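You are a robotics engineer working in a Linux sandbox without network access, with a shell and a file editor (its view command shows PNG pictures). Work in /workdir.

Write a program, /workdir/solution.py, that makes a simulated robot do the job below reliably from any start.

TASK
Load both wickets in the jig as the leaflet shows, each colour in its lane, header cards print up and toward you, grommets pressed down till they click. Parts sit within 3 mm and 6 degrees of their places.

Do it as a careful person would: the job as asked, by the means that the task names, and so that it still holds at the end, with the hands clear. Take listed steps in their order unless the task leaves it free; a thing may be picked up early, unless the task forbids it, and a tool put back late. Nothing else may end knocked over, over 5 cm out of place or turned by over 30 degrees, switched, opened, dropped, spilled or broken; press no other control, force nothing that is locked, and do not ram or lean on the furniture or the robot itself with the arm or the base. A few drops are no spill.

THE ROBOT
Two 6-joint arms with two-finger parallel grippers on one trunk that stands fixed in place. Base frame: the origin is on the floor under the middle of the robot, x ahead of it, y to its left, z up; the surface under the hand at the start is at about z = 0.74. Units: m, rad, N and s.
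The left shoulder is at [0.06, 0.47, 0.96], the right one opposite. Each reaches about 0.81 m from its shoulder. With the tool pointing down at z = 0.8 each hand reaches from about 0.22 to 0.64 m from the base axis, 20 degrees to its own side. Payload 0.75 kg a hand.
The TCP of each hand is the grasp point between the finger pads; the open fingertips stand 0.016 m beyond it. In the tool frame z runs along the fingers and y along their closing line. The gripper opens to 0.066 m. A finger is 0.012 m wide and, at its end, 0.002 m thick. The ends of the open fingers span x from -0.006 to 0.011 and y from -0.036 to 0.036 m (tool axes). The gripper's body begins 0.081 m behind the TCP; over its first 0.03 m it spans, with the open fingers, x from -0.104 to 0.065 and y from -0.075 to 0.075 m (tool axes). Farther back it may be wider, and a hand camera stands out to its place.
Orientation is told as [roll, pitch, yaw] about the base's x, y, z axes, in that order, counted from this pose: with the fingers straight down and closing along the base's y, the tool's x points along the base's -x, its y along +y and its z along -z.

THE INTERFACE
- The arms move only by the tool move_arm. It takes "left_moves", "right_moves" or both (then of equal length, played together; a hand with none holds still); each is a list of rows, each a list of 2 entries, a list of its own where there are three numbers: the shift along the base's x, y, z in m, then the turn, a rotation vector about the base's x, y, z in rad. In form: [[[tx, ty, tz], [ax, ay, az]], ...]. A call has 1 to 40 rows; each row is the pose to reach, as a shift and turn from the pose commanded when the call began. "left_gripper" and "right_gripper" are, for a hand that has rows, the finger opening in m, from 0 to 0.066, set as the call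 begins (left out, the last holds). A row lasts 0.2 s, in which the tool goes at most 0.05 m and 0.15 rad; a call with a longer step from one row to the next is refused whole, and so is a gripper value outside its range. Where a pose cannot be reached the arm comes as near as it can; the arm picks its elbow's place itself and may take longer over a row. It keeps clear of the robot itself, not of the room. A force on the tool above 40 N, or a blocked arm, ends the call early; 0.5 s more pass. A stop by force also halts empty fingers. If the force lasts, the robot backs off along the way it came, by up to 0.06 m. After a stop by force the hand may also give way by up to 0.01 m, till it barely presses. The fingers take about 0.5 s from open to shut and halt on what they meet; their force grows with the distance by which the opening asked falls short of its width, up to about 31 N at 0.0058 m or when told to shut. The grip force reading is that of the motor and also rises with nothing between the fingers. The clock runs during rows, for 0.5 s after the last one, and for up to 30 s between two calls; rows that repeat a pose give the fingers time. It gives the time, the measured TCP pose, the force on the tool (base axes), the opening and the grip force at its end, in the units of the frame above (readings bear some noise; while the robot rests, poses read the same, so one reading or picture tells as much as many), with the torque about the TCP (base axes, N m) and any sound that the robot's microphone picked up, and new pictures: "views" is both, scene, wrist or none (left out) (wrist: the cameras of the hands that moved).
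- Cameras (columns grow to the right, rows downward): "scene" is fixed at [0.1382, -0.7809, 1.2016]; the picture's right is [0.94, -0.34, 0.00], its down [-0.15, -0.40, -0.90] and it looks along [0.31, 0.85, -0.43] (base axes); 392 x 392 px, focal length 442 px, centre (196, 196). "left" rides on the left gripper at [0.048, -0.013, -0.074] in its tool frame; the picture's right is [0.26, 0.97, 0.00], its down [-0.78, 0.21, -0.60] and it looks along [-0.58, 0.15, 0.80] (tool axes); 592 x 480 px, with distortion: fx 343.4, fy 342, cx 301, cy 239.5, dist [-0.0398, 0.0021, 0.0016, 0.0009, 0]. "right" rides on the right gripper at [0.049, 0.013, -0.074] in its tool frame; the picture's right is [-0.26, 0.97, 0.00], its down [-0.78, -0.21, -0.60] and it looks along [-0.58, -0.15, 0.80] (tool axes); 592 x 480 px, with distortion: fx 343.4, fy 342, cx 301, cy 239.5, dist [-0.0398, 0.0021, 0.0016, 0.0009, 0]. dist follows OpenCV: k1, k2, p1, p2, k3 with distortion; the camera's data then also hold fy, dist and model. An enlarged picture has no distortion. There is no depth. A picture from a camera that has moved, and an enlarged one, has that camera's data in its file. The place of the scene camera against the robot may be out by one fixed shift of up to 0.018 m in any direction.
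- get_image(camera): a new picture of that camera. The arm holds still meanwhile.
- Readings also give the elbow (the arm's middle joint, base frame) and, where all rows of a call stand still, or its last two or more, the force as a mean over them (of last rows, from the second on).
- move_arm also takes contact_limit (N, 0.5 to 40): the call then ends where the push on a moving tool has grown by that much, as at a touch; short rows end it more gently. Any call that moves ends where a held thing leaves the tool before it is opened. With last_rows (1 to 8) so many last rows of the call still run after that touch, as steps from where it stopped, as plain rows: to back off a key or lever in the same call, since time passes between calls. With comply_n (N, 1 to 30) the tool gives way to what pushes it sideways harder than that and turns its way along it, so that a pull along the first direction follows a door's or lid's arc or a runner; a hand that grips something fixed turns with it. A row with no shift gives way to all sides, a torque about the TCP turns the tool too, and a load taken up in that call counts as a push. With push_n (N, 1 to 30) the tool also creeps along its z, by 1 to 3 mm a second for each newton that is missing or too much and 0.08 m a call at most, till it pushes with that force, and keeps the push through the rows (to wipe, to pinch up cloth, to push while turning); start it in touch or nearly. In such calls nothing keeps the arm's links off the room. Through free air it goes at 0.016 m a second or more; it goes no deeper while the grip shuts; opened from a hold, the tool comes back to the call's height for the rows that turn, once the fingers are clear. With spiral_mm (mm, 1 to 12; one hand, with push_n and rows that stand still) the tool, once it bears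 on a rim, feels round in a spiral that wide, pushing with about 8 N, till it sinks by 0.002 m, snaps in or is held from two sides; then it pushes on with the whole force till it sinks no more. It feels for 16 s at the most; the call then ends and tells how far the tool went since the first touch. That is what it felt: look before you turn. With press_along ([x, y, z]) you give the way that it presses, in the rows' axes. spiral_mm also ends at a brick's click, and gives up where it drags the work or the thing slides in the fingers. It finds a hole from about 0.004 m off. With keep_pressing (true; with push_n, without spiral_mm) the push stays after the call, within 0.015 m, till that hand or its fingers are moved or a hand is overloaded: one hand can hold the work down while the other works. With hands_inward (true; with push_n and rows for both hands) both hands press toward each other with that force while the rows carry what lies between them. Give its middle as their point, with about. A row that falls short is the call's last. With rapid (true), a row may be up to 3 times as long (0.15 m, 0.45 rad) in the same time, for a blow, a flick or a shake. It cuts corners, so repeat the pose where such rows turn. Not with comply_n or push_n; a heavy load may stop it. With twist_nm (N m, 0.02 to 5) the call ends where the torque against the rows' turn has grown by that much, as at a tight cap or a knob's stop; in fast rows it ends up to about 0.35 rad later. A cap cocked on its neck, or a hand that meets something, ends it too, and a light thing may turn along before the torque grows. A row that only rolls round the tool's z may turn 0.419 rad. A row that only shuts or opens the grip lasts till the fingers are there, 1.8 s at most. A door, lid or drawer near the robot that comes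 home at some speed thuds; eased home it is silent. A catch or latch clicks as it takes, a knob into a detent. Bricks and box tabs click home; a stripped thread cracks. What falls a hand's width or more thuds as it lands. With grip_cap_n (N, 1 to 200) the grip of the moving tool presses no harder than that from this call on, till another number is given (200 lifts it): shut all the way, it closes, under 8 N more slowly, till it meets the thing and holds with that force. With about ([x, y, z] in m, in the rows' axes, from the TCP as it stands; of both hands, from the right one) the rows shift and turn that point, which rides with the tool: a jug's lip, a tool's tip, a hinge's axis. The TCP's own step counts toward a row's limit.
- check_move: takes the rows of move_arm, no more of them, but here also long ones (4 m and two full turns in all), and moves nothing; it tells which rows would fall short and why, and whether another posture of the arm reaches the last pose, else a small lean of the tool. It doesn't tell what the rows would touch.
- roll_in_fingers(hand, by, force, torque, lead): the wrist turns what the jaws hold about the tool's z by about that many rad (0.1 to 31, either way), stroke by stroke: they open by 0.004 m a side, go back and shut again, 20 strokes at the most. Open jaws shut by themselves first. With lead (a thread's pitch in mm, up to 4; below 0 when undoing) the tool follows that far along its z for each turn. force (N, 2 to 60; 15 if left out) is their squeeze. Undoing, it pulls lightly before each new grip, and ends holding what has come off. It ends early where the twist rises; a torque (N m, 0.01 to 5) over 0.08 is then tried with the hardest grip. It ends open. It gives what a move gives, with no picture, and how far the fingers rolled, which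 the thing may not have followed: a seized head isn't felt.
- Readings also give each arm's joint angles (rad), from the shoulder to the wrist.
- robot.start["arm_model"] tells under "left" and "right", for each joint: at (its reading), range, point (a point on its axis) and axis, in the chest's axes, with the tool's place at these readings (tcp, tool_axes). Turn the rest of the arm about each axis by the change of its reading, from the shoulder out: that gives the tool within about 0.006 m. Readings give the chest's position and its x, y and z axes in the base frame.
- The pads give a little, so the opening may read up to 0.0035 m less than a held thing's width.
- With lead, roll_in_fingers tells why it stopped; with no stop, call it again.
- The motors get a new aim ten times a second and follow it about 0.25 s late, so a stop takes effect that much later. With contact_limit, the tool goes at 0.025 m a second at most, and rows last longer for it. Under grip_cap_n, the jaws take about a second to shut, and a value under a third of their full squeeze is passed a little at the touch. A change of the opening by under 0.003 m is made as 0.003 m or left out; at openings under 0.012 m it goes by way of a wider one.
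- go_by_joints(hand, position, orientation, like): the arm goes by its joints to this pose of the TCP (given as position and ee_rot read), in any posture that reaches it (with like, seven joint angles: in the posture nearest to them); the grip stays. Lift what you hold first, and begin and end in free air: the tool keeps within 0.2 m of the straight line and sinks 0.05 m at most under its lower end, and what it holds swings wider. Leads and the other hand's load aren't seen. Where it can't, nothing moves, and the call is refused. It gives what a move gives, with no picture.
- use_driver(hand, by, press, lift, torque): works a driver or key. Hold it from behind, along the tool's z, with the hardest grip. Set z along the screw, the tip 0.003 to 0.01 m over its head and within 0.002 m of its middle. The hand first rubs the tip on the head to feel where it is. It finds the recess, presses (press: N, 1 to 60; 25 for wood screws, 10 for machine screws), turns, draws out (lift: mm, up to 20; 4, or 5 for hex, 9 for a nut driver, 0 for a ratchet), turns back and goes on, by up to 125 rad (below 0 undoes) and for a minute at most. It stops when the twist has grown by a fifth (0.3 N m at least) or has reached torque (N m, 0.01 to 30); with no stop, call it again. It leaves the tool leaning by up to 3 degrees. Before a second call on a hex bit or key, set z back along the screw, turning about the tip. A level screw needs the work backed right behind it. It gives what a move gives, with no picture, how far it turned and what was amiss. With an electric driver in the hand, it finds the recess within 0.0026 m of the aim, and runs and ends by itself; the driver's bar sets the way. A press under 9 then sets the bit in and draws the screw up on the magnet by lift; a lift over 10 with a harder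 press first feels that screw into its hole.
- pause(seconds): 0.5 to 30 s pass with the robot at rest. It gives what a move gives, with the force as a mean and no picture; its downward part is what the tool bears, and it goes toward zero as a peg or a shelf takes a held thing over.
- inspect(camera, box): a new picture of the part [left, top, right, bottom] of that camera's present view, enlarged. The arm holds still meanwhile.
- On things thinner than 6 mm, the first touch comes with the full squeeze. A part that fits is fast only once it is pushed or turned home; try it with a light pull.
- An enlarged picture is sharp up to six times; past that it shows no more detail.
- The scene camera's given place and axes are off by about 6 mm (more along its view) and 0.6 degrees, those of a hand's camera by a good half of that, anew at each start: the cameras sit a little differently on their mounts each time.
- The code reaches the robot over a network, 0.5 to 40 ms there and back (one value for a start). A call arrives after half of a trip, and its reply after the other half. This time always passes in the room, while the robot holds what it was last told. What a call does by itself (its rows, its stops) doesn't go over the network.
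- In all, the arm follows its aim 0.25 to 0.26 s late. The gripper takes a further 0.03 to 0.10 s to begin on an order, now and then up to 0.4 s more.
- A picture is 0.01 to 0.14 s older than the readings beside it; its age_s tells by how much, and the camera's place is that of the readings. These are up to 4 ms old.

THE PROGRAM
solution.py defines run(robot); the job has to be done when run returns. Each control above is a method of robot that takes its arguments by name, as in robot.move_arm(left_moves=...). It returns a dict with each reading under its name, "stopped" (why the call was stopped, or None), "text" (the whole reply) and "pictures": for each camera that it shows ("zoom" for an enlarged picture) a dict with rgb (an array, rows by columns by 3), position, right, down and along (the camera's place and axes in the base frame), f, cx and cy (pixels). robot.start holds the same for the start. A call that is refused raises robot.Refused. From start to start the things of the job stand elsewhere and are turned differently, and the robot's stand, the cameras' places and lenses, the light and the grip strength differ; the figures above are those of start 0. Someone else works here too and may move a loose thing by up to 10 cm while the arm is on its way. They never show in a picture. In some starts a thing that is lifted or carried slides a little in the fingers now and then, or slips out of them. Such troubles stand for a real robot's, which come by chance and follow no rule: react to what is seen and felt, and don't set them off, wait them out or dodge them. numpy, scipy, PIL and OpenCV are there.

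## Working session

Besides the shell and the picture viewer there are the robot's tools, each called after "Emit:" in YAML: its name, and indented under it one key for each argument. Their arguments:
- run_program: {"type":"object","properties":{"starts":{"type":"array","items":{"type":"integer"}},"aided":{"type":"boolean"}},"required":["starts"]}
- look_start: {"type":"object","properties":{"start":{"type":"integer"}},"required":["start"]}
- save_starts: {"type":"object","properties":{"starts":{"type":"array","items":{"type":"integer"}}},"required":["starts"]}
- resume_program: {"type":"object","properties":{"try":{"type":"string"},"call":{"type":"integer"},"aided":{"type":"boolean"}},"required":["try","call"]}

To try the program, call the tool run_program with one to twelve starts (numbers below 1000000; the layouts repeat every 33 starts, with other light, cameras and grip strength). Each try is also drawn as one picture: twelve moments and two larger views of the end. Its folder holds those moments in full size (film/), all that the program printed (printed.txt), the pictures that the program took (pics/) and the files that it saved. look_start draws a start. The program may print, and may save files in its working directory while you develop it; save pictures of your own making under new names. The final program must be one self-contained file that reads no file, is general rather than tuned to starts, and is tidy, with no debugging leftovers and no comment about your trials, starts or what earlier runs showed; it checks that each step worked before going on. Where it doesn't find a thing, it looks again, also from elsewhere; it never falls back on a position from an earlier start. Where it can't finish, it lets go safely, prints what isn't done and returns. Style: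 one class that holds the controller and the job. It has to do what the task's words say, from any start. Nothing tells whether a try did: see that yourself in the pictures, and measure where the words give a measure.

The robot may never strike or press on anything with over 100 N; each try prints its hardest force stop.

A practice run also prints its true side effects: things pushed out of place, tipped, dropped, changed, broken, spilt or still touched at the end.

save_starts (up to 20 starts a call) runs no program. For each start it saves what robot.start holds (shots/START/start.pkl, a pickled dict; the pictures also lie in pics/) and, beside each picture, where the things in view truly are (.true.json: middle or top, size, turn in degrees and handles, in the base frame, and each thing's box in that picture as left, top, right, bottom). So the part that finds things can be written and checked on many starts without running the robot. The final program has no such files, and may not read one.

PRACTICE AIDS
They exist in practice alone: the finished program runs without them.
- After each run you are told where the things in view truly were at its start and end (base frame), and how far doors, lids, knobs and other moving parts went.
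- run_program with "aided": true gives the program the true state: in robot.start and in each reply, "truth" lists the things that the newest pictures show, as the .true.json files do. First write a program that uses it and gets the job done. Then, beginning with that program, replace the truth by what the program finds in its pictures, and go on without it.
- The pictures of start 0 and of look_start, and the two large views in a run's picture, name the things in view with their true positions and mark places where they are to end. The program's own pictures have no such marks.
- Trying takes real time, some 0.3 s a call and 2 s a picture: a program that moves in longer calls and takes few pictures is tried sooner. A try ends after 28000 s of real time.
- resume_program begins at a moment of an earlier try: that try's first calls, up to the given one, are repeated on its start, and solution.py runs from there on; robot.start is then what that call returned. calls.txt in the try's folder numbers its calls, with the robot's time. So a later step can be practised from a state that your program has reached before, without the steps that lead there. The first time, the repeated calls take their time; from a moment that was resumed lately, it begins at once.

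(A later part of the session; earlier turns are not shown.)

Emit:
run_program:
  starts: [200,186,193,197,176,188,181,174,211,214,218,228]

```text
start 200: the program ran to its end; ended at 1353 s after 928 calls; force stops 0; side effects: none; picture: runs/063_start200/film.png
truly, at the start (base frame, m): wire wicket middle [0.487, 0.237, 0.786], turned -90.0 degrees; backing card middle [0.342, 0.459, 0.756], turned -87.0 degrees; blue bag wad middle [0.585, 0.117, 0.747], turned 178.0 degrees; blue bag wad middle [0.282, 0.279, 0.747], turned -68.0 degrees; header card middle [0.494, 0.467, 0.756], turned -87.0 degrees; wire wicket middle [0.493, -0.043, 0.786], turned -104.0 degrees; backing card middle [0.323, -0.245, 0.756], turned -81.0 degrees; pink bag wad middle [0.343, -0.06, 0.747], turned -81.0 degrees; pink bag wad middle [0.328, -0.15, 0.747], turned -91.0 degrees; header card middle [0.473, -0.221, 0.756], turned -81.0 degrees; rubber grommet middle [0.609, 0.344, 0.746], turned 58.0 degrees; rubber grommet middle [0.658, -0.13, 0.746], turned -102.0 degrees; rubber grommet middle [0.565, -0.159, 0.746], turned 129.0 degrees; wire holder middle [0.487, 0.237, 0.753], turned -90.0 degrees; card rest middle [0.37, -0.237, 0.747], turned -81.0 degrees; wire holder middle [0.493, -0.043, 0.753], turned -104.0 degrees
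truly, at the end (base frame, m): wire wicket middle [0.48, 0.152, 0.786], turned -90.0 degrees; backing card middle [0.403, 0.152, 0.768], turned -90.0 degrees; blue bag wad middle [0.402, 0.151, 0.791], turned -89.0 degrees; blue bag wad middle [0.402, 0.152, 0.777], turned -90.0 degrees; header card middle [0.474, 0.152, 0.8], turned -90.0 degrees; wire wicket middle [0.48, 0.048, 0.786], turned -90.0 degrees; backing card middle [0.402, 0.048, 0.768], turned -90.0 degrees; pink bag wad middle [0.403, 0.048, 0.777], turned -90.0 degrees; pink bag wad middle [0.402, 0.048, 0.791], turned -90.0 degrees; header card middle [0.474, 0.049, 0.8], turned -90.0 degrees; rubber grommet middle [0.48, 0.136, 0.808], turned -39.0 degrees; rubber grommet middle [0.48, 0.064, 0.808], turned -83.0 degrees; rubber grommet middle [0.48, 0.032, 0.808], turned 151.0 degrees; card rest middle [0.389, 0.461, 0.747], turned -87.0 degrees; card rest middle [0.37, -0.237, 0.747], turned -81.0 degrees; wire holder middle [0.486, 0.239, 0.753], turned -90.0 degrees
Done: both wickets are loaded.

start 186: the program ran to its end; ended at 1441 s after 993 calls; force stops 0; side effects: none; picture: runs/063_start186/film.png
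truly, at the start (base frame, m): wire wicket middle [0.555, 0.306, 0.786], turned -106.0 degrees; backing card middle [0.354, 0.54, 0.756], turned -99.0 degrees; blue bag wad middle [0.393, 0.301, 0.747], turned -101.0 degrees; blue bag wad middle [0.346, 0.411, 0.747], turned -96.0 degrees; header card middle [0.504, 0.517, 0.756], turned -99.0 degrees; wire wicket middle [0.574, -0.059, 0.786], turned -88.0 degrees; backing card middle [0.481, -0.206, 0.756], turned -83.0 degrees; pink bag wad middle [0.403, 0.014, 0.747], turned -96.0 degrees; pink bag wad middle [0.425, -0.089, 0.747], turned -104.0 degrees; header card middle [0.632, -0.188, 0.756], turned -83.0 degrees; rubber grommet middle [0.572, 0.386, 0.746], turned -24.0 degrees; rubber grommet middle [0.609, 0.411, 0.746], turned -35.0 degrees; rubber grommet middle [0.586, 0.211, 0.746], turned 85.0 degrees; rubber grommet middle [0.431, -0.291, 0.746], turned 151.0 degrees; wire holder middle [0.555, 0.306, 0.753], turned -106.0 degrees; wire holder middle [0.574, -0.059, 0.753], turned -88.0 degrees
truly, at the end (base frame, m): wire wicket middle [0.53, 0.202, 0.786], turned -90.0 degrees; backing card middle [0.452, 0.202, 0.768], turned -90.0 degrees; blue bag wad middle [0.453, 0.202, 0.777], turned -90.0 degrees; blue bag wad middle [0.453, 0.201, 0.791], turned -89.0 degrees; header card middle [0.525, 0.201, 0.8], turned -89.0 degrees; wire wicket middle [0.53, 0.098, 0.786], turned -90.0 degrees; backing card middle [0.453, 0.098, 0.768], turned -90.0 degrees; pink bag wad middle [0.452, 0.098, 0.791], turned -90.0 degrees; pink bag wad middle [0.453, 0.098, 0.777], turned -90.0 degrees; header card middle [0.524, 0.098, 0.8], turned -90.0 degrees; rubber grommet middle [0.53, 0.186, 0.808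], turned -62.0 degrees; rubber grommet middle [0.53, 0.114, 0.808], turned -171.0 degrees; rubber grommet middle [0.53, 0.082, 0.808], turned -118.0 degrees; card rest middle [0.4, 0.533, 0.747], turned -99.0 degrees; wire holder middle [0.553, 0.306, 0.753], turned -106.0 degrees
Done: both wickets are loaded.

start 193: the program ran to its end; ended at 1482 s after 988 calls; force stops 0; side effects: none; picture: runs/063_start193/film.png
truly, at the start (base frame, m): wire wicket middle [0.562, 0.247, 0.786], turned -85.0 degrees; backing card middle [0.29, 0.453, 0.756], turned -88.0 degrees; blue bag wad middle [0.296, 0.255, 0.747], turned -85.0 degrees; blue bag wad middle [0.417, 0.37, 0.747], turned -90.0 degrees; header card middle [0.442, 0.458, 0.756], turned -88.0 degrees; wire wicket middle [0.547, -0.092, 0.786], turned -79.0 degrees; backing card middle [0.348, -0.245, 0.756], turned -90.0 degrees; pink bag wad middle [0.335, -0.061, 0.747], turned -94.0 degrees; pink bag wad middle [0.351, -0.167, 0.747], turned -94.0 degrees; header card middle [0.5, -0.245, 0.756], turned -90.0 degrees; rubber grommet middle [0.587, 0.393, 0.746], turned 123.0 degrees; rubber grommet middle [0.615, -0.25, 0.746], turned 167.0 degrees; rubber grommet middle [0.237, -0.28, 0.746], turned 65.0 degrees; card rest middle [0.395, -0.245, 0.747], turned -90.0 degrees; wire holder middle [0.547, -0.092, 0.753], turned -79.0 degrees; wire holder middle [0.562, 0.247, 0.753], turned -85.0 degrees
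truly, at the end (base frame, m): wire wicket middle [0.48, 0.152, 0.786], turned -90.0 degrees; backing card middle [0.403, 0.151, 0.768], turned -90.0 degrees; blue bag wad middle [0.403, 0.152, 0.791], turned -90.0 degrees; blue bag wad middle [0.403, 0.152, 0.777], turned -90.0 degrees; header card middle [0.475, 0.152, 0.8], turned -90.0 degrees; wire wicket middle [0.48, 0.048, 0.786], turned -90.0 degrees; backing card middle [0.402, 0.048, 0.768], turned -90.0 degrees; pink bag wad middle [0.403, 0.048, 0.777], turned -90.0 degrees; pink bag wad middle [0.403, 0.048, 0.791], turned -90.0 degrees; header card middle [0.475, 0.048, 0.8], turned -90.0 degrees; rubber grommet middle [0.48, 0.136, 0.808], turned 83.0 degrees; rubber grommet middle [0.48, 0.064, 0.808], turned -124.0 degrees; rubber grommet middle [0.48, 0.032, 0.808], turned -99.0 degrees; card rest middle [0.337, 0.454, 0.747], turned -88.0 degrees; card rest middle [0.395, -0.245, 0.747], turned -90.0 degrees
Done: both wickets are loaded.

start 197: the program ran to its end; ended at 1595 s after 1055 calls; force stops 0; side effects: none; picture: runs/063_start197/film.png
truly, at the start (base frame, m): wire wicket middle [0.583, 0.371, 0.786], turned -75.0 degrees; backing card middle [0.407, 0.521, 0.756], turned -95.0 degrees; blue bag wad middle [0.286, 0.254, 0.747], turned -4.0 degrees; blue bag wad middle [0.405, 0.405, 0.747], turned -87.0 degrees; header card middle [0.558, 0.507, 0.756], turned -95.0 degrees; wire wicket middle [0.583, -0.062, 0.786], turned -91.0 degrees; backing card middle [0.383, -0.194, 0.756], turned -90.0 degrees; pink bag wad middle [0.377, -0.307, 0.747], turned -115.0 degrees; pink bag wad middle [0.406, -0.095, 0.747], turned -76.0 degrees; header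 card middle [0.535, -0.195, 0.756], turned -90.0 degrees; rubber grommet middle [0.481, 0.323, 0.746], turned 155.0 degrees; rubber grommet middle [0.617, 0.3, 0.746], turned 103.0 degrees; rubber grommet middle [0.499, -0.307, 0.746], turned -170.0 degrees; rubber grommet middle [0.61, 0.09, 0.746], turned 48.0 degrees; card rest middle [0.43, -0.194, 0.747], turned -90.0 degrees; wire holder middle [0.583, -0.062, 0.753], turned -91.0 degrees
truly, at the end (base frame, m): wire wicket middle [0.53, 0.202, 0.786], turned -90.0 degrees; backing card middle [0.453, 0.202, 0.768], turned -90.0 degrees; blue bag wad middle [0.453, 0.201, 0.791], turned -90.0 degrees; blue bag wad middle [0.453, 0.202, 0.777], turned -90.0 degrees; header card middle [0.525, 0.202, 0.8], turned -90.0 degrees; wire wicket middle [0.53, 0.098, 0.786], turned -90.0 degrees; backing card middle [0.453, 0.098, 0.768], turned -90.0 degrees; pink bag wad middle [0.452, 0.098, 0.791], turned -90.0 degrees; pink bag wad middle [0.452, 0.097, 0.777], turned -90.0 degrees; header card middle [0.524, 0.098, 0.8], turned -90.0 degrees; rubber grommet middle [0.53, 0.186, 0.808], turned 134.0 degrees; rubber grommet middle [0.53, 0.114, 0.808], turned 80.0 degrees; rubber grommet middle [0.53, 0.082, 0.808], turned -155.0 degrees; card rest middle [0.454, 0.517, 0.747], turned -95.0 degrees; wire holder middle [0.58, 0.372, 0.753], turned -75.0 degrees
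Trouble: the pink isn't where it was
Done: both wickets are loaded.

start 176: the program ran to its end; ended at 1346 s after 907 calls; force stops 0; side effects: none; picture: runs/063_start176/film.png
truly, at the start (base frame, m): wire wicket middle [0.59, 0.179, 0.786], turned -78.0 degrees; backing card middle [0.449, 0.428, 0.756], turned -81.0 degrees; blue bag wad middle [0.337, 0.224, 0.747], turned 96.0 degrees; blue bag wad middle [0.332, 0.319, 0.747], turned -89.0 degrees; header card middle [0.599, 0.453, 0.756], turned -81.0 degrees; backing card middle [0.348, -0.295, 0.756], turned -90.0 degrees; pink bag wad middle [0.363, -0.129, 0.747], turned -92.0 degrees; pink bag wad middle [0.374, -0.217, 0.747], turned -90.0 degrees; header card middle [0.5, -0.295, 0.756], turned -90.0 degrees; rubber grommet middle [0.551, 0.293, 0.746], turned 46.0 degrees; rubber grommet middle [0.482, -0.357, 0.746], turned -115.0 degrees; rubber grommet middle [0.339, -0.35, 0.746], turned 31.0 degrees; wire holder middle [0.59, 0.179, 0.753], turned -78.0 degrees; card rest middle [0.395, -0.295, 0.747], turned -90.0 degrees; wire holder middle [0.597, -0.051, 0.753], turned -106.0 degrees; card rest middle [0.495, 0.435, 0.747], turned -81.0 degrees
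truly, at the end (base frame, m): wire wicket middle [0.48, 0.102, 0.786], turned -90.0 degrees; backing card middle [0.402, 0.101, 0.768], turned -90.0 degrees; blue bag wad middle [0.402, 0.103, 0.791], turned -90.0 degrees; blue bag wad middle [0.402, 0.102, 0.777], turned -90.0 degrees; header card middle [0.474, 0.103, 0.8], turned -90.0 degrees; wire wicket middle [0.48, -0.002, 0.786], turned -89.0 degrees; backing card middle [0.403, -0.002, 0.768], turned -90.0 degrees; pink bag wad middle [0.402, -0.003, 0.777], turned -90.0 degrees; pink bag wad middle [0.403, -0.003, 0.791], turned -90.0 degrees; header card middle [0.475, -0.002, 0.8], turned -89.0 degrees; rubber grommet middle [0.48, 0.118, 0.808], turned 19.0 degrees; rubber grommet middle [0.48, 0.086, 0.808], turned -135.0 degrees; rubber grommet middle [0.48, -0.018, 0.808], turned -103.0 degrees; rubber grommet middle [0.48, 0.014, 0.808], turned -104.0 degrees; card rest middle [0.495, 0.435, 0.747], turned -81.0 degrees; card rest middle [0.395, -0.295, 0.747], turned -90.0 degrees
Done: both wickets are loaded.

start 188: the program ran to its end; ended at 1603 s after 1078 calls; force stops 0; side effects: none; picture: runs/063_start188/film.png
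truly, at the start (base frame, m): wire wicket middle [0.523, 0.208, 0.786], turned -76.0 degrees; backing card middle [0.398, 0.395, 0.756], turned -90.0 degrees; blue bag wad middle [0.355, 0.192, 0.747], turned -99.0 degrees; blue bag wad middle [0.369, 0.309, 0.747], turned -88.0 degrees; header card middle [0.55, 0.395, 0.756], turned -90.0 degrees; wire wicket middle [0.562, -0.152, 0.786], turned -75.0 degrees; backing card middle [0.374, -0.294, 0.756], turned -86.0 degrees; pink bag wad middle [0.385, -0.086, 0.747], turned -93.0 degrees; pink bag wad middle [0.389, -0.195, 0.747], turned -77.0 degrees; header card middle [0.526, -0.283, 0.756], turned -86.0 degrees; rubber grommet middle [0.587, 0.311, 0.746], turned -2.0 degrees; rubber grommet middle [0.587, -0.086, 0.746], turned -97.0 degrees; rubber grommet middle [0.597, -0.226, 0.746], turned -4.0 degrees; wire holder middle [0.523, 0.208, 0.753], turned -76.0 degrees; card rest middle [0.445, 0.395, 0.747], turned -90.0 degrees; card rest middle [0.421, -0.291, 0.747], turned -86.0 degrees
truly, at the end (base frame, m): backing card middle [0.453, 0.102, 0.768], turned -90.0 degrees; blue bag wad middle [0.453, 0.102, 0.791], turned -90.0 degrees; blue bag wad middle [0.452, 0.102, 0.777], turned -90.0 degrees; header card middle [0.525, 0.101, 0.8], turned -90.0 degrees; wire wicket middle [0.53, -0.002, 0.786], turned -90.0 degrees; pink bag wad middle [0.453, -0.002, 0.791], turned -90.0 degrees; header card middle [0.525, -0.002, 0.8], turned -90.0 degrees; rubber grommet middle [0.53, 0.118, 0.808], turned 118.0 degrees; rubber grommet middle [0.53, 0.014, 0.808], turned -83.0 degrees; rubber grommet middle [0.53, -0.018, 0.808], turned -27.0 degrees; card rest middle [0.445, 0.395, 0.747], turned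 -90.0 degrees; card rest middle [0.421, -0.291, 0.747], turned -86.0 degrees
Trouble: the right arm stays off its aim
Trouble: the fingers missed the grommet
Trouble: the fingers missed the grommet
Trouble: the right arm was stopped: stopped in row 4 (right hand): the held thing left the tool; the commanded pose is now the measured one
Trouble: the fingers missed the grommet
Trouble: the right arm was stopped: stopped in row 4 (right hand): the held thing left the tool; the commanded pose is now the measured one
Done: both wickets are loaded.

start 181: the program ran to its end; ended at 1378 s after 937 calls; force stops 0; side effects: none; picture: runs/063_start181/film.png
truly, at the start (base frame, m): wire wicket middle [0.484, 0.156, 0.786], turned -61.0 degrees; backing card middle [0.524, 0.347, 0.756], turned -92.0 degrees; blue bag wad middle [0.371, 0.202, 0.747], turned -12.0 degrees; blue bag wad middle [0.549, 0.459, 0.747], turned 102.0 degrees; header card middle [0.676, 0.342, 0.756], turned -92.0 degrees; backing card middle [0.386, -0.351, 0.756], turned -88.0 degrees; pink bag wad middle [0.35, -0.169, 0.747], turned -99.0 degrees; pink bag wad middle [0.399, -0.268, 0.747], turned -92.0 degrees; header card middle [0.538, -0.346, 0.756], turned -88.0 degrees; rubber grommet middle [0.626, -0.022, 0.746], turned 160.0 degrees; rubber grommet middle [0.645, 0.118, 0.746], turned -171.0 degrees; rubber grommet middle [0.6, -0.295, 0.746], turned -13.0 degrees; rubber grommet middle [0.431, -0.435, 0.746], turned -143.0 degrees; card rest middle [0.433, -0.349, 0.747], turned -88.0 degrees; wire holder middle [0.484, 0.156, 0.753], turned -61.0 degrees; wire holder middle [0.634, -0.117, 0.753], turned -115.0 degrees
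truly, at the end (base frame, m): wire wicket middle [0.531, 0.052, 0.786], turned -90.0 degrees; blue bag wad middle [0.453, 0.052, 0.777], turned -90.0 degrees; blue bag wad middle [0.453, 0.051, 0.791], turned -90.0 degrees; header card middle [0.525, 0.051, 0.8], turned -90.0 degrees; backing card middle [0.453, -0.052, 0.768], turned -90.0 degrees; pink bag wad middle [0.453, -0.052, 0.777], turned -90.0 degrees; pink bag wad middle [0.453, -0.052, 0.791], turned -90.0 degrees; header card middle [0.524, -0.052, 0.8], turned -90.0 degrees; rubber grommet middle [0.531, 0.068, 0.809], turned -47.0 degrees; rubber grommet middle [0.531, 0.036, 0.809], turned -158.0 degrees; card rest middle [0.433, -0.349, 0.747], turned -88.0 degrees; folded teal t-shirt middle [0.397, 0.86, 0.771], turned -89.0 degrees; folded teal t-shirt middle [0.4, 0.864, 0.75], turned -91.0 degrees; card rest middle [0.571, 0.346, 0.747], turned -92.0 degrees
Done: both wickets are loaded.

start 174: the program ran to its end; ended at 1232 s after 854 calls; force stops 0; side effects: none; picture: runs/063_start174/film.png
truly, at the start (base frame, m): wire wicket middle [0.5, 0.193, 0.786], turned -87.0 degrees; backing card middle [0.43, 0.306, 0.756], turned -90.0 degrees; blue bag wad middle [0.398, 0.115, 0.747], turned -90.0 degrees; blue bag wad middle [0.359, 0.206, 0.747], turned -100.0 degrees; header card middle [0.582, 0.305, 0.756], turned -90.0 degrees; wire wicket middle [0.538, -0.209, 0.786], turned -71.0 degrees; backing card middle [0.354, -0.44, 0.756], turned -76.0 degrees; pink bag wad middle [0.389, -0.22, 0.747], turned 93.0 degrees; pink bag wad middle [0.379, -0.314, 0.747], turned -91.0 degrees; header card middle [0.501, -0.402, 0.756], turned -76.0 degrees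; rubber grommet middle [0.618, 0.088, 0.746], turned 9.0 degrees; rubber grommet middle [0.546, 0.061, 0.746], turned -8.0 degrees; rubber grommet middle [0.539, -0.329, 0.746], turned 75.0 degrees; card rest middle [0.4, -0.428, 0.747], turned -76.0 degrees; wire holder middle [0.538, -0.209, 0.753], turned -71.0 degrees; wire holder middle [0.5, 0.193, 0.753], turned -87.0 degrees
truly, at the end (base frame, m): wire wicket middle [0.53, 0.002, 0.786], turned -90.0 degrees; backing card middle [0.452, 0.002, 0.768], turned -90.0 degrees; blue bag wad middle [0.453, 0.001, 0.777], turned -90.0 degrees; blue bag wad middle [0.453, 0.001, 0.791], turned -90.0 degrees; header card middle [0.525, 0.002, 0.8], turned -90.0 degrees; wire wicket middle [0.53, -0.102, 0.786], turned -90.0 degrees; backing card middle [0.453, -0.102, 0.768], turned -90.0 degrees; pink bag wad middle [0.453, -0.103, 0.791], turned -90.0 degrees; pink bag wad middle [0.453, -0.102, 0.777], turned -90.0 degrees; header card middle [0.525, -0.102, 0.8], turned -90.0 degrees; rubber grommet middle [0.53, 0.018, 0.808], turned -6.0 degrees; rubber grommet middle [0.53, -0.014, 0.808], turned 8.0 degrees; rubber grommet middle [0.53, -0.118, 0.808], turned 108.0 degrees; rubber grommet middle [0.53, -0.086, 0.808], turned 137.0 degrees; card rest middle [0.4, -0.428, 0.747], turned -76.0 degrees; card rest middle [0.477, 0.306, 0.747], turned -90.0 degrees
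Done: both wickets are loaded.

start 211: the program ran to its end; ended at 1483 s after 1038 calls; force stops 0; side effects: none; picture: runs/063_start211/film.png
truly, at the start (base frame, m): wire wicket middle [0.515, 0.308, 0.786], turned -118.0 degrees; backing card middle [0.342, 0.484, 0.756], turned -93.0 degrees; blue bag wad middle [0.329, 0.304, 0.747], turned -92.0 degrees; blue bag wad middle [0.341, 0.4, 0.747], turned -91.0 degrees; header card middle [0.494, 0.475, 0.756], turned -93.0 degrees; wire wicket middle [0.557, 0.067, 0.786], turned -71.0 degrees; backing card middle [0.348, -0.195, 0.756], turned -90.0 degrees; pink bag wad middle [0.38, -0.017, 0.747], turned 84.0 degrees; pink bag wad middle [0.368, -0.112, 0.747], turned -93.0 degrees; header card middle [0.5, -0.195, 0.756], turned -90.0 degrees; rubber grommet middle [0.469, 0.372, 0.746], turned -70.0 degrees; rubber grommet middle [0.344, 0.557, 0.746], turned 165.0 degrees; rubber grommet middle [0.349, -0.27, 0.746], turned 139.0 degrees; rubber grommet middle [0.489, -0.083, 0.746], turned 141.0 degrees; card rest middle [0.395, -0.195, 0.747], turned -90.0 degrees; wire holder middle [0.515, 0.308, 0.753], turned -118.0 degrees
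truly, at the end (base frame, m): wire wicket middle [0.48, 0.202, 0.786], turned -91.0 degrees; backing card middle [0.403, 0.202, 0.768], turned -90.0 degrees; blue bag wad middle [0.403, 0.202, 0.777], turned -90.0 degrees; blue bag wad middle [0.403, 0.202, 0.791], turned -90.0 degrees; header card middle [0.475, 0.202, 0.8], turned -90.0 degrees; wire wicket middle [0.48, 0.098, 0.786], turned -90.0 degrees; backing card middle [0.402, 0.099, 0.768], turned -90.0 degrees; pink bag wad middle [0.403, 0.098, 0.777], turned -90.0 degrees; pink bag wad middle [0.403, 0.098, 0.791], turned -90.0 degrees; header card middle [0.475, 0.098, 0.8], turned -90.0 degrees; rubber grommet middle [0.48, 0.186, 0.808], turned -104.0 degrees; rubber grommet middle [0.48, 0.218, 0.808], turned 87.0 degrees; rubber grommet middle [0.48, 0.082, 0.808], turned -178.0 degrees; rubber grommet middle [0.48, 0.114, 0.808], turned 172.0 degrees; card rest middle [0.389, 0.482, 0.747], turned -93.0 degrees; wire holder middle [0.513, 0.31, 0.753], turned -118.0 degrees
Done: both wickets are loaded.

start 214: the program ran to its end; ended at 1496 s after 1004 calls; force stops 0; side effects: none; picture: runs/063_start214/film.png
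truly, at the start (base frame, m): wire wicket middle [0.484, 0.156, 0.786], turned -61.0 degrees; backing card middle [0.523, 0.348, 0.756], turned -92.0 degrees; blue bag wad middle [0.371, 0.202, 0.747], turned -12.0 degrees; blue bag wad middle [0.549, 0.459, 0.747], turned 102.0 degrees; header card middle [0.675, 0.342, 0.756], turned -92.0 degrees; wire wicket middle [0.634, -0.116, 0.786], turned -115.0 degrees; backing card middle [0.387, -0.351, 0.756], turned -88.0 degrees; pink bag wad middle [0.35, -0.169, 0.747], turned -99.0 degrees; pink bag wad middle [0.399, -0.267, 0.747], turned -92.0 degrees; header card middle [0.539, -0.346, 0.756], turned -88.0 degrees; rubber grommet middle [0.626, -0.022, 0.746], turned 160.0 degrees; rubber grommet middle [0.645, 0.118, 0.746], turned -171.0 degrees; rubber grommet middle [0.6, -0.295, 0.746], turned -13.0 degrees; rubber grommet middle [0.431, -0.435, 0.746], turned -143.0 degrees; wire holder middle [0.484, 0.156, 0.753], turned -61.0 degrees; card rest middle [0.434, -0.349, 0.747], turned -88.0 degrees
truly, at the end (base frame, m): wire wicket middle [0.53, 0.052, 0.786], turned -89.0 degrees; blue bag wad middle [0.453, 0.051, 0.777], turned -90.0 degrees; blue bag wad middle [0.452, 0.05, 0.791], turned -89.0 degrees; header card middle [0.524, 0.052, 0.8], turned -89.0 degrees; backing card middle [0.454, -0.052, 0.768], turned -90.0 degrees; pink bag wad middle [0.453, -0.052, 0.777], turned -90.0 degrees; pink bag wad middle [0.453, -0.052, 0.791], turned -90.0 degrees; header card middle [0.525, -0.052, 0.8], turned -90.0 degrees; rubber grommet middle [0.53, 0.068, 0.808], turned -60.0 degrees; rubber grommet middle [0.53, 0.036, 0.808], turned 142.0 degrees; card rest middle [0.434, -0.349, 0.747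], turned -88.0 degrees; folded teal t-shirt middle [0.397, 0.86, 0.771], turned -89.0 degrees; folded teal t-shirt middle [0.4, 0.865, 0.75], turned -91.0 degrees; card rest middle [0.57, 0.346, 0.747], turned -92.0 degrees
Trouble: the pink isn't where it was
Trouble: the grommet doesn't go in
Done: both wickets are loaded.

start 218: the program ran to its end; ended at 1404 s after 961 calls; force stops 0; side effects: none; picture: runs/063_start218/film.png
truly, at the start (base frame, m): wire wicket middle [0.562, 0.149, 0.786], turned -82.0 degrees; backing card middle [0.355, 0.308, 0.756], turned -96.0 degrees; blue bag wad middle [0.34, 0.11, 0.747], turned -93.0 degrees; blue bag wad middle [0.409, 0.212, 0.747], turned -86.0 degrees; header card middle [0.506, 0.293, 0.756], turned -96.0 degrees; wire wicket middle [0.502, -0.217, 0.786], turned -99.0 degrees; backing card middle [0.341, -0.409, 0.756], turned -101.0 degrees; pink bag wad middle [0.317, -0.223, 0.747], turned -88.0 degrees; pink bag wad middle [0.359, -0.309, 0.747], turned -83.0 degrees; header card middle [0.49, -0.439, 0.756], turned -101.0 degrees; rubber grommet middle [0.564, 0.046, 0.746], turned -78.0 degrees; rubber grommet middle [0.57, 0.009, 0.746], turned 111.0 degrees; wire holder middle [0.502, -0.217, 0.753], turned -99.0 degrees; card rest middle [0.387, -0.418, 0.747], turned -101.0 degrees; wire holder middle [0.562, 0.149, 0.753], turned -82.0 degrees; card rest middle [0.402, 0.303, 0.747], turned -96.0 degrees
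truly, at the end (base frame, m): wire wicket middle [0.48, 0.002, 0.786], turned -90.0 degrees; blue bag wad middle [0.402, 0.002, 0.791], turned -90.0 degrees; header card middle [0.474, 0.002, 0.8], turned -90.0 degrees; backing card middle [0.402, -0.101, 0.768], turned -90.0 degrees; pink bag wad middle [0.403, -0.101, 0.777], turned -90.0 degrees; pink bag wad middle [0.403, -0.102, 0.791], turned -90.0 degrees; header card middle [0.475, -0.102, 0.8], turned -90.0 degrees; rubber grommet middle [0.48, 0.018, 0.808], turned -44.0 degrees; rubber grommet middle [0.48, -0.014, 0.808], turned -80.0 degrees; card rest middle [0.387, -0.418, 0.747], turned -101.0 degrees; card rest middle [0.402, 0.304, 0.747], turned -96.0 degrees
Done: both wickets are loaded.

start 228: the program ran to its end; ended at 1438 s after 998 calls; force stops 0; side effects: none; picture: runs/063_start228/film.png
truly, at the start (base frame, m): wire wicket middle [0.523, 0.255, 0.786], turned -72.0 degrees; backing card middle [0.364, 0.487, 0.756], turned -103.0 degrees; blue bag wad middle [0.36, 0.243, 0.747], turned -81.0 degrees; blue bag wad middle [0.405, 0.355, 0.747], turned -89.0 degrees; header card middle [0.512, 0.454, 0.756], turned -103.0 degrees; wire wicket middle [0.558, -0.07, 0.786], turned -96.0 degrees; backing card middle [0.383, -0.24, 0.756], turned -86.0 degrees; pink bag wad middle [0.416, -0.053, 0.747], turned -88.0 degrees; pink bag wad middle [0.389, -0.148, 0.747], turned -92.0 degrees; header card middle [0.535, -0.23, 0.756], turned -86.0 degrees; rubber grommet middle [0.577, 0.272, 0.746], turned 11.0 degrees; rubber grommet middle [0.668, 0.506, 0.746], turned -15.0 degrees; rubber grommet middle [0.542, -0.338, 0.746], turned 118.0 degrees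; rubber grommet middle [0.395, -0.325, 0.746], turned 131.0 degrees; wire holder middle [0.523, 0.255, 0.753], turned -72.0 degrees; card rest middle [0.43, -0.237, 0.747], turned -86.0 degrees
truly, at the end (base frame, m): backing card middle [0.453, 0.152, 0.768], turned -90.0 degrees; blue bag wad middle [0.453, 0.152, 0.791], turned -90.0 degrees; blue bag wad middle [0.453, 0.152, 0.777], turned -90.0 degrees; header card middle [0.525, 0.152, 0.8], turned -90.0 degrees; wire wicket middle [0.53, 0.048, 0.786], turned -90.0 degrees; pink bag wad middle [0.453, 0.048, 0.791], turned -90.0 degrees; header card middle [0.525, 0.048, 0.8], turned -90.0 degrees; rubber grommet middle [0.53, 0.032, 0.808], turned 171.0 degrees; rubber grommet middle [0.53, 0.064, 0.808], turned 171.0 degrees; card rest middle [0.409, 0.476, 0.747], turned -103.0 degrees; card rest middle [0.43, -0.237, 0.747], turned -86.0 degrees; wire holder middle [0.522, 0.257, 0.753], turned -72.0 degrees
Done: both wickets are loaded.
```

```bash
cd /workdir && cmp solution.py dev/final_v3.py && echo same && cat dev/ends.py && python dev/ends.py 063; ls; ls runs 2>/dev/null | tail
```

```text
same
import sys,glob,cv2,numpy as np,os,re
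tiles=[]
for d in sorted(glob.glob(f'/workdir/runs/{sys.argv[1]}_*'),key=lambda d:int(d.split('start')[-1])):
    P=sorted([p for p in glob.glob(d+'/pics/*.png') if 'scene' not in p],key=lambda p:int(os.path.basename(p).split('_')[0]))[-4:]
    for p in (P[0],P[3]):
        im=cv2.imread(p)[120:320,200:410].copy()
        cv2.putText(im,d.split('start')[-1],(2,14),0,.5,(0,255,255),1); tiles.append(im)
while len(tiles)%6: tiles.append(0*tiles[0])
cv2.imwrite('/workdir/dev/t.png',np.vstack([np.hstack(tiles[i:i+6]) for i in range(0,len(tiles),6)]))
__pycache__
dev
pics
runs
shots
solution.py
start0
063_start181
063_start186
063_start188
063_start193
063_start197
063_start200
063_start211
063_start214
063_start218
063_start228
```

View /workdir/dev/t.png

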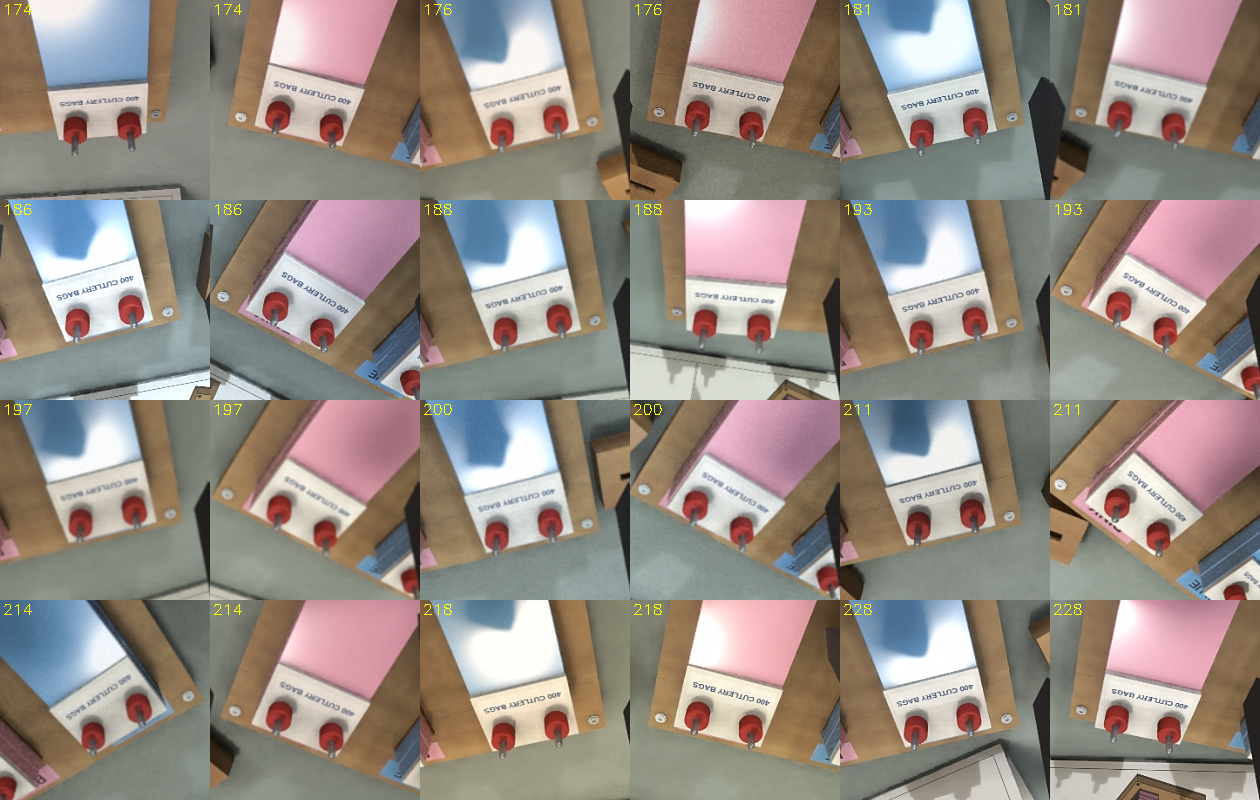

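```bash
cd /workdir && ls runs/063_start188 runs/063_start188/film; cat runs/063_start188/printed.txt
```

```text
runs/063_start188:
calls.txt
film
film.png
pics
printed.txt
solution.py

runs/063_start188/film:
00_0s.png
01_47s.png
02_81s.png
03_166s.png
04_256s.png
05_395s.png
06_541s.png
07_748s.png
08_923s.png
09_1141s.png
10_1333s.png
11_1603s.png
Trouble: the right arm stays off its aim
Trouble: the fingers missed the grommet
Trouble: the fingers missed the grommet
Trouble: the right arm was stopped: stopped in row 4 (right hand): the held thing left the tool; the commanded pose is now the measured one
Trouble: the fingers missed the grommet
Trouble: the right arm was stopped: stopped in row 4 (right hand): the held thing left the tool; the commanded pose is now the measured one
Done: both wickets are loaded.
```

```bash
cd /workdir && for d in runs/063_*; do echo "$d clicks=$(grep -ci click $d/calls.txt) thud=$(grep -ci thud $d/calls.txt) calls=$(wc -l < $d/calls.txt) same=$(cmp -s $d/solution.py solution.py && echo y)"; cat $d/printed.txt | sed 's/^/    /'; done; tail -5 runs/063_start188/calls.txt | cut -c1-300; grep -n -i "click" solution.py
```

```text
runs/063_start174 clicks=0 thud=0 calls=854 same=y
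    Done: both wickets are loaded.
runs/063_start176 clicks=0 thud=0 calls=907 same=y
    Done: both wickets are loaded.
runs/063_start181 clicks=0 thud=0 calls=937 same=y
    Done: both wickets are loaded.
runs/063_start186 clicks=0 thud=0 calls=993 same=y
    Done: both wickets are loaded.
runs/063_start188 clicks=0 thud=0 calls=1078 same=y
    Trouble: the right arm stays off its aim
    Trouble: the fingers missed the grommet
    Trouble: the fingers missed the grommet
    Trouble: the right arm was stopped: stopped in row 4 (right hand): the held thing left the tool; the commanded pose is now the measured one
    Trouble: the fingers missed the grommet
    Trouble: the right arm was stopped: stopped in row 4 (right hand): the held thing left the tool; the commanded pose is now the measured one
    Done: both wickets are loaded.
runs/063_start193 clicks=0 thud=0 calls=988 same=y
    Done: both wickets are loaded.
runs/063_start197 clicks=0 thud=0 calls=1055 same=y
    Trouble: the pink isn't where it was
    Done: both wickets are loaded.
runs/063_start200 clicks=0 thud=0 calls=928 same=y
    Done: both wickets are loaded.
runs/063_start211 clicks=0 thud=0 calls=1038 same=y
    Done: both wickets are loaded.
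runs/063_start214 clicks=0 thud=0 calls=1004 same=y
    Trouble: the pink isn't where it was
    Trouble: the grommet doesn't go in
    Done: both wickets are loaded.
runs/063_start218 clicks=0 thud=0 calls=961 same=y
    Done: both wickets are loaded.
runs/063_start228 clicks=0 thud=0 calls=998 same=y
    Done: both wickets are loaded.
1074 1595.0 s move_arm
1075 1595.8 s move_arm
1076 1597.3 s move_arm
1077 1598.1 s move_arm
1078 1603.2 s move_arm
419:        self.snaps += any(sound in str(reply.get("heard")) for sound in ("snap", "click"))
1909:                faults.append(f"{name} didn't click")
```

View /workdir/runs/063_start188/film.png

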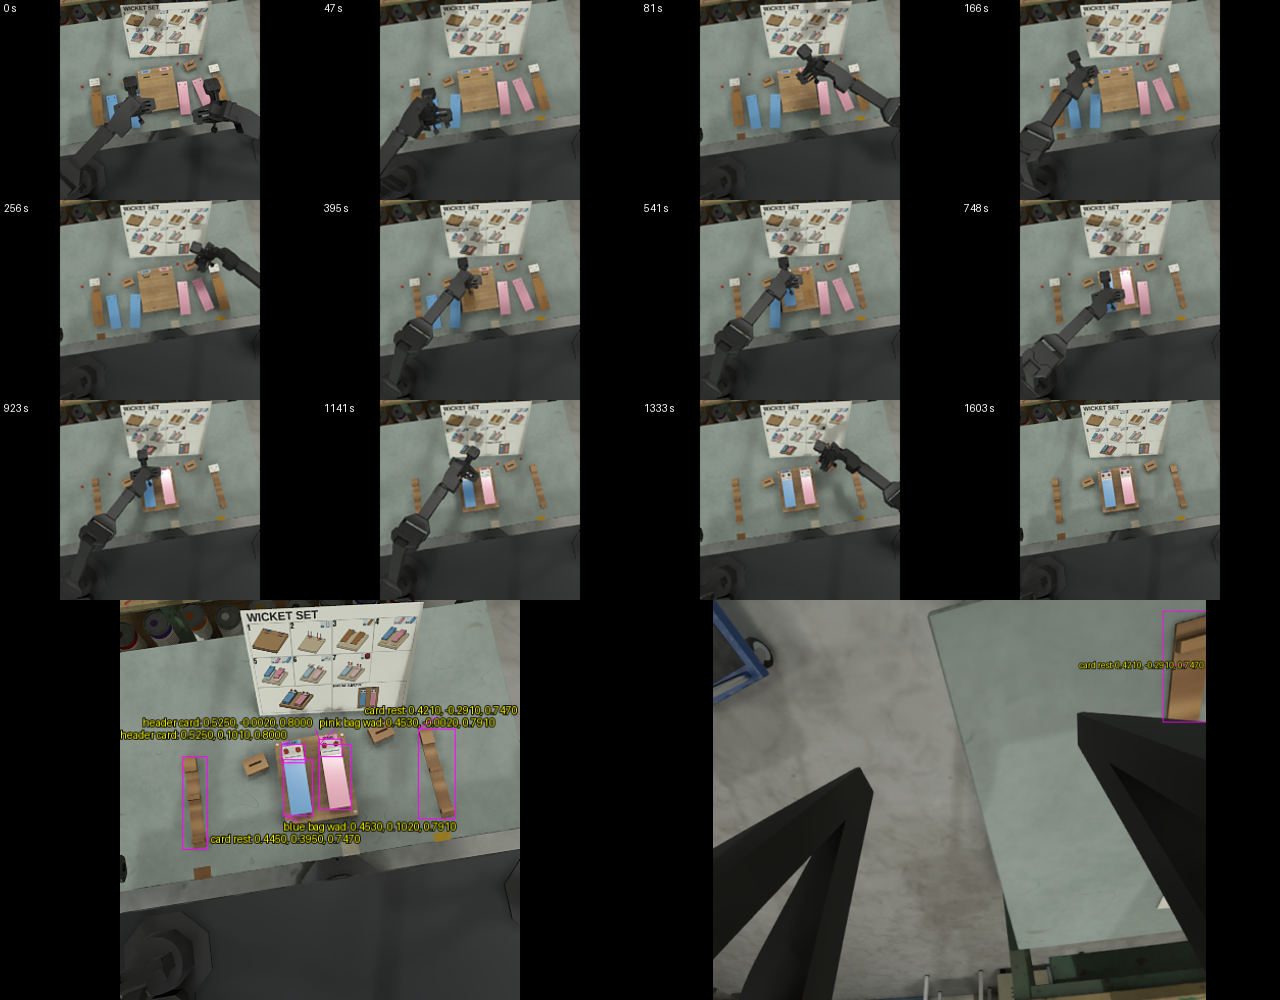

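```bash
cd /workdir && sed -n 1,40p solution.py; echo ...; sed -n 1800,1932p solution.py; echo; grep -n "snaps\|clicked" solution.py; grep -n -i "open(\|imread\|imwrite\|pickle\|truth\|debug\|TODO\|trial\|earlier run" solution.py; python -m pyflakes solution.py 2>&1 | head
```

```text
"""Loads two wire wickets in the jig: wickets, backing cards, bag wads, header cards, grommets.

Each arm first calibrates itself against the jig with its hand camera. From then on all poses are
in the jig's frame: the origin lies on the table under the middle between the two slots, x points
away from the robot and z up. Things are found by colour, measured by fitting their edges, and
measured again in the fingers before they are set in.
"""
from contextlib import suppress
from itertools import product
from types import SimpleNamespace as Record

import cv2
import numpy as np
from scipy.optimize import least_squares
from scipy.spatial.transform import Rotation

SIDES = ("left", "right")

# ---- The robot (m, rad) ----
UPPER_ARM, FOREARM, HAND, JOINT_AXES = (0.05955, 0.0, 0.3), 0.3, 0.1998, (2, 1, 1, 2, 1, 2)
# How far a joint's command must lead its reading against its load and its friction, at lift angles 0 and 1.
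SAG = np.array([[0, -13.5, -5.5, 0, -1.5, 0], [0, -27.5, -5.5, 0, -1.5, 0]]) * 1e-3
PLAY = np.array([[1.3, 10, 2, 1.2, 0.3, 1.2], [1.3, 16, 2, 1.2, 0.3, 1.2]]) * 1e-3
STIFFNESS = np.array([43, 265, 227, 10, 37, 10])  # N m per rad
DOWN = np.diag([-1.0, 1.0, -1.0, 1.0])  # the tool pointing down and facing along x
TIP = np.array([0.0036, 0.0, 0.0151])  # midway between the fingertips, in the tool frame
EYE = np.array([0.048, 0.0, -0.074])  # about where a hand's camera is
OPEN, TRUNK_FRONT, MOST_BEND, MOST_LEAN = 0.066, 0.15, 2.35, 0.92
# A finger's cross-sections from the tip up: z, x range, and y range beyond half the opening.
FINGER = np.array([[0.0151, -0.0013, 0.0085, 0.0, 0.0019],
                   [-0.0399, -0.0207, 0.0196, 0.0051, 0.0254],
                   [-0.0520, -0.0270, 0.0290, 0.0065, 0.0280],
                   [-0.0810, -0.0270, 0.0270, 0.0080, 0.0280]])

# ---- The things of the job (m); a flat part's origin lies under the middle between its holes ----
TABLE_Z, JIG_TOP, REST_TOP, SLOT_FLOOR, LANE_Y, LEG_Y = 0.74, 0.026, 0.014, 0.005, 0.052, 0.016
LEG_RADIUS, HOLE_RADIUS, BORE_RADIUS = 0.002, 0.003, 0.0021
CHAMFER, SQUASH = 0.001, 0.0046  # of a grommet: its rims, and the share by which a newton of grip flattens it
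LEAFLET_SLOPE = np.radians(63)
RIBS = ((-0.116, -0.102), (0.004, 0.018), (0.088, 0.124))  # along a card rest
...
        self.check_holders()

    def recover(self):
        """Frees the hands after a trouble."""
        for arm in self.arms:
            if arm.held and arm.opening < arm.width / 2:
                self.lose(arm)
            if arm.held and not any(self.is_threaded(arm.held, place) for place in self.places):
                self.set_aside(arm)
            elif arm.opening < OPEN - 0.003:
                self.let_go(arm)

    def persist(self, step, *arguments):
        """Repeats a step till it tells that it is done; a posture in which it went wrong is shunned from then on."""
        for _ in range(20):
            try:
                self.recover()
                self.search()
                if step(*arguments):
                    return
            except self.failures as trouble:
                print("Trouble:", trouble)
                self.active.shunned.append(self.active.q)
        raise Trouble("too many troubles")

    def free(self, thing):
        """Brings a part that can't be taken to its place from where it lies into a better position."""
        route = self.grasp_for(thing, self.makeshift_holds(thing), self.solids(without=[thing]))
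        light = [other for other in self.loose("grommet") if other is not thing]
        for shift in self.ways_out(thing, self.solids(without=[thing, *light])) if route.cost > LAST_RESORT else ():
            stroke = self.stroke(thing, shift)
            if stroke.cost < np.inf:
                return self.shove(stroke, light)
        if route.cost == np.inf:
            self.forget(thing)
            raise Trouble(f"the {thing.kind} can't be reached")
        self.pick(route)
        self.set_aside(route.arm)

    def turn_over(self, thing):
        """Tips a header that lies print down past its edge and lets it fall on its other face."""
        kind, holds, solids = thing.kind, self.holds(thing.kind), self.solids(without=[thing])
        spots, cramped = self.spots(kind, seats(kind)[0], solids)
        spots = spots[np.argsort(cramped)[:400]] @ inverse(seats(kind)[0])
        spots = np.concatenate([raised(spots, height) @ grounded(kind, spin(1, tilt))
                                for height, tilt in product((0.015, 0.04), (1.9, -1.9))])
        picks = [self.strain(arm, kind, thing.pose[None], holds, solids)[0] for arm in self.arms]
        costs = np.array([pick + self.strain(arm, kind, spots, holds, solids, 0.2, 1.3)
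                          for arm, pick in zip(self.arms, picks)])
        if costs.min() == np.inf:
            return self.free(thing)
        arm, spot, hold = np.unravel_index(np.argmin(costs + 40 * spots[:, 2, 3:]), costs.shape)
        self.pick(Record(arm=self.arms[arm], thing=thing, hold=holds.poses[hold], width=holds.widths[hold]))
        self.put_down(self.arms[arm], spots[spot])

    def fetch_grommet(self):
        """Brings one far grommet near. True when there is none."""
        route = self.far_grommet()
        if route:
            self.pick(route)
            self.put_down(route.arm, route.spot)
        return not route

    def fill(self, place):
        """Does the next step toward having a part in a place. True when it is in."""
        for thing in self.loose(place.kind):
            if self.is_threaded(thing, place):
                route = self.grasp_for(thing, self.holds(thing.kind), self.solids(without=[thing]))
                self.grasp(route)
                self.seat(route.arm, place)
                return thing.placed
        route = self.choose(place)
        if route.thing.blank:
            self.turn_over(route.thing)
        elif route.cost == np.inf:
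            self.free(route.thing)
        elif route.spot is None:
            self.pick(route)
            self.insert(route.arm, place, route.way)
            self.seat(route.arm, place)
        else:
            self.pick(route)
            self.put_down(route.arm, route.spot)
        return route.thing.placed

    def review(self):
        """Measures the uppermost parts, the headers and the grommets, once more."""
        for lane in self.lanes:
            target = np.array([-0.01, lane.y, 0.06])
            views = [self.look_at(self.nearest_arm(target), target, 0.2, yaw, -0.1) for yaw in (-0.6, 0.6)]
            views = [view for view in views if view]
            for place in self.places[-6:]:
                if place.lane is lane and views:
                    fit = self.fit_anyhow(place.kind, place.thing.pose, views, 0.0007, [place.thing])
                    if fit.support > 0.7 and fit.count > 30:
                        place.thing.pose = fit.pose
                    elif fit.support < 0.3 and fit.count > 30:
                        place.thing = None

    def report(self):
        """Prints what isn't done."""
        faults = [] if self.places else ["nothing is loaded"]
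        for place in self.places:
            name = f"the {place.kind} at height {place.pose[2, 3]:.3f} m in the {place.lane.colour} lane"
            if not place.thing:
                faults.append(f"{name} is missing")
            elif self.misfit(place.thing, place) > 0.003:
                faults.append(f"{name} is {1000 * self.misfit(place.thing, place):.0f} mm off")
            elif place.kind == "grommet" and not place.thing.snapped:
                faults.append(f"{name} didn't click")
        print("Not done: " + "; ".join(faults) if faults else "Done: both wickets are loaded.")

    def run(self):
        """Does the whole job and takes the hands away."""
        try:
            self.get_ready()
            for place in self.places:
                if place.kind != "grommet":
                    self.persist(self.fetch_grommet)
                self.persist(self.fill, place)
            self.review()
        except self.failures as trouble:
            print("Giving up:", trouble)
            with suppress(*self.failures):
                self.recover()
        for arm in self.arms:
            with suppress(*self.failures):
                self.park(arm)
        self.report()


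def run(robot):
    WicketLoader(robot).run()

347:        self.active, self.last_seen, self.snaps = self.arms[0], np.zeros(3), 0
419:        self.snaps += any(sound in str(reply.get("heard")) for sound in ("snap", "click"))
1599:        point, snaps = arm.grip[:3, 3], self.snaps
1604:            if self.snaps > snaps or self.reply[arm.side + "_wrist_force"][2] > 32:
1609:        return self.snaps > snaps
1743:        """Lowers the threaded part home, presses a grommet till it snaps, lets go, and measures how it sits."""
python3.13: No module named pyflakes
```

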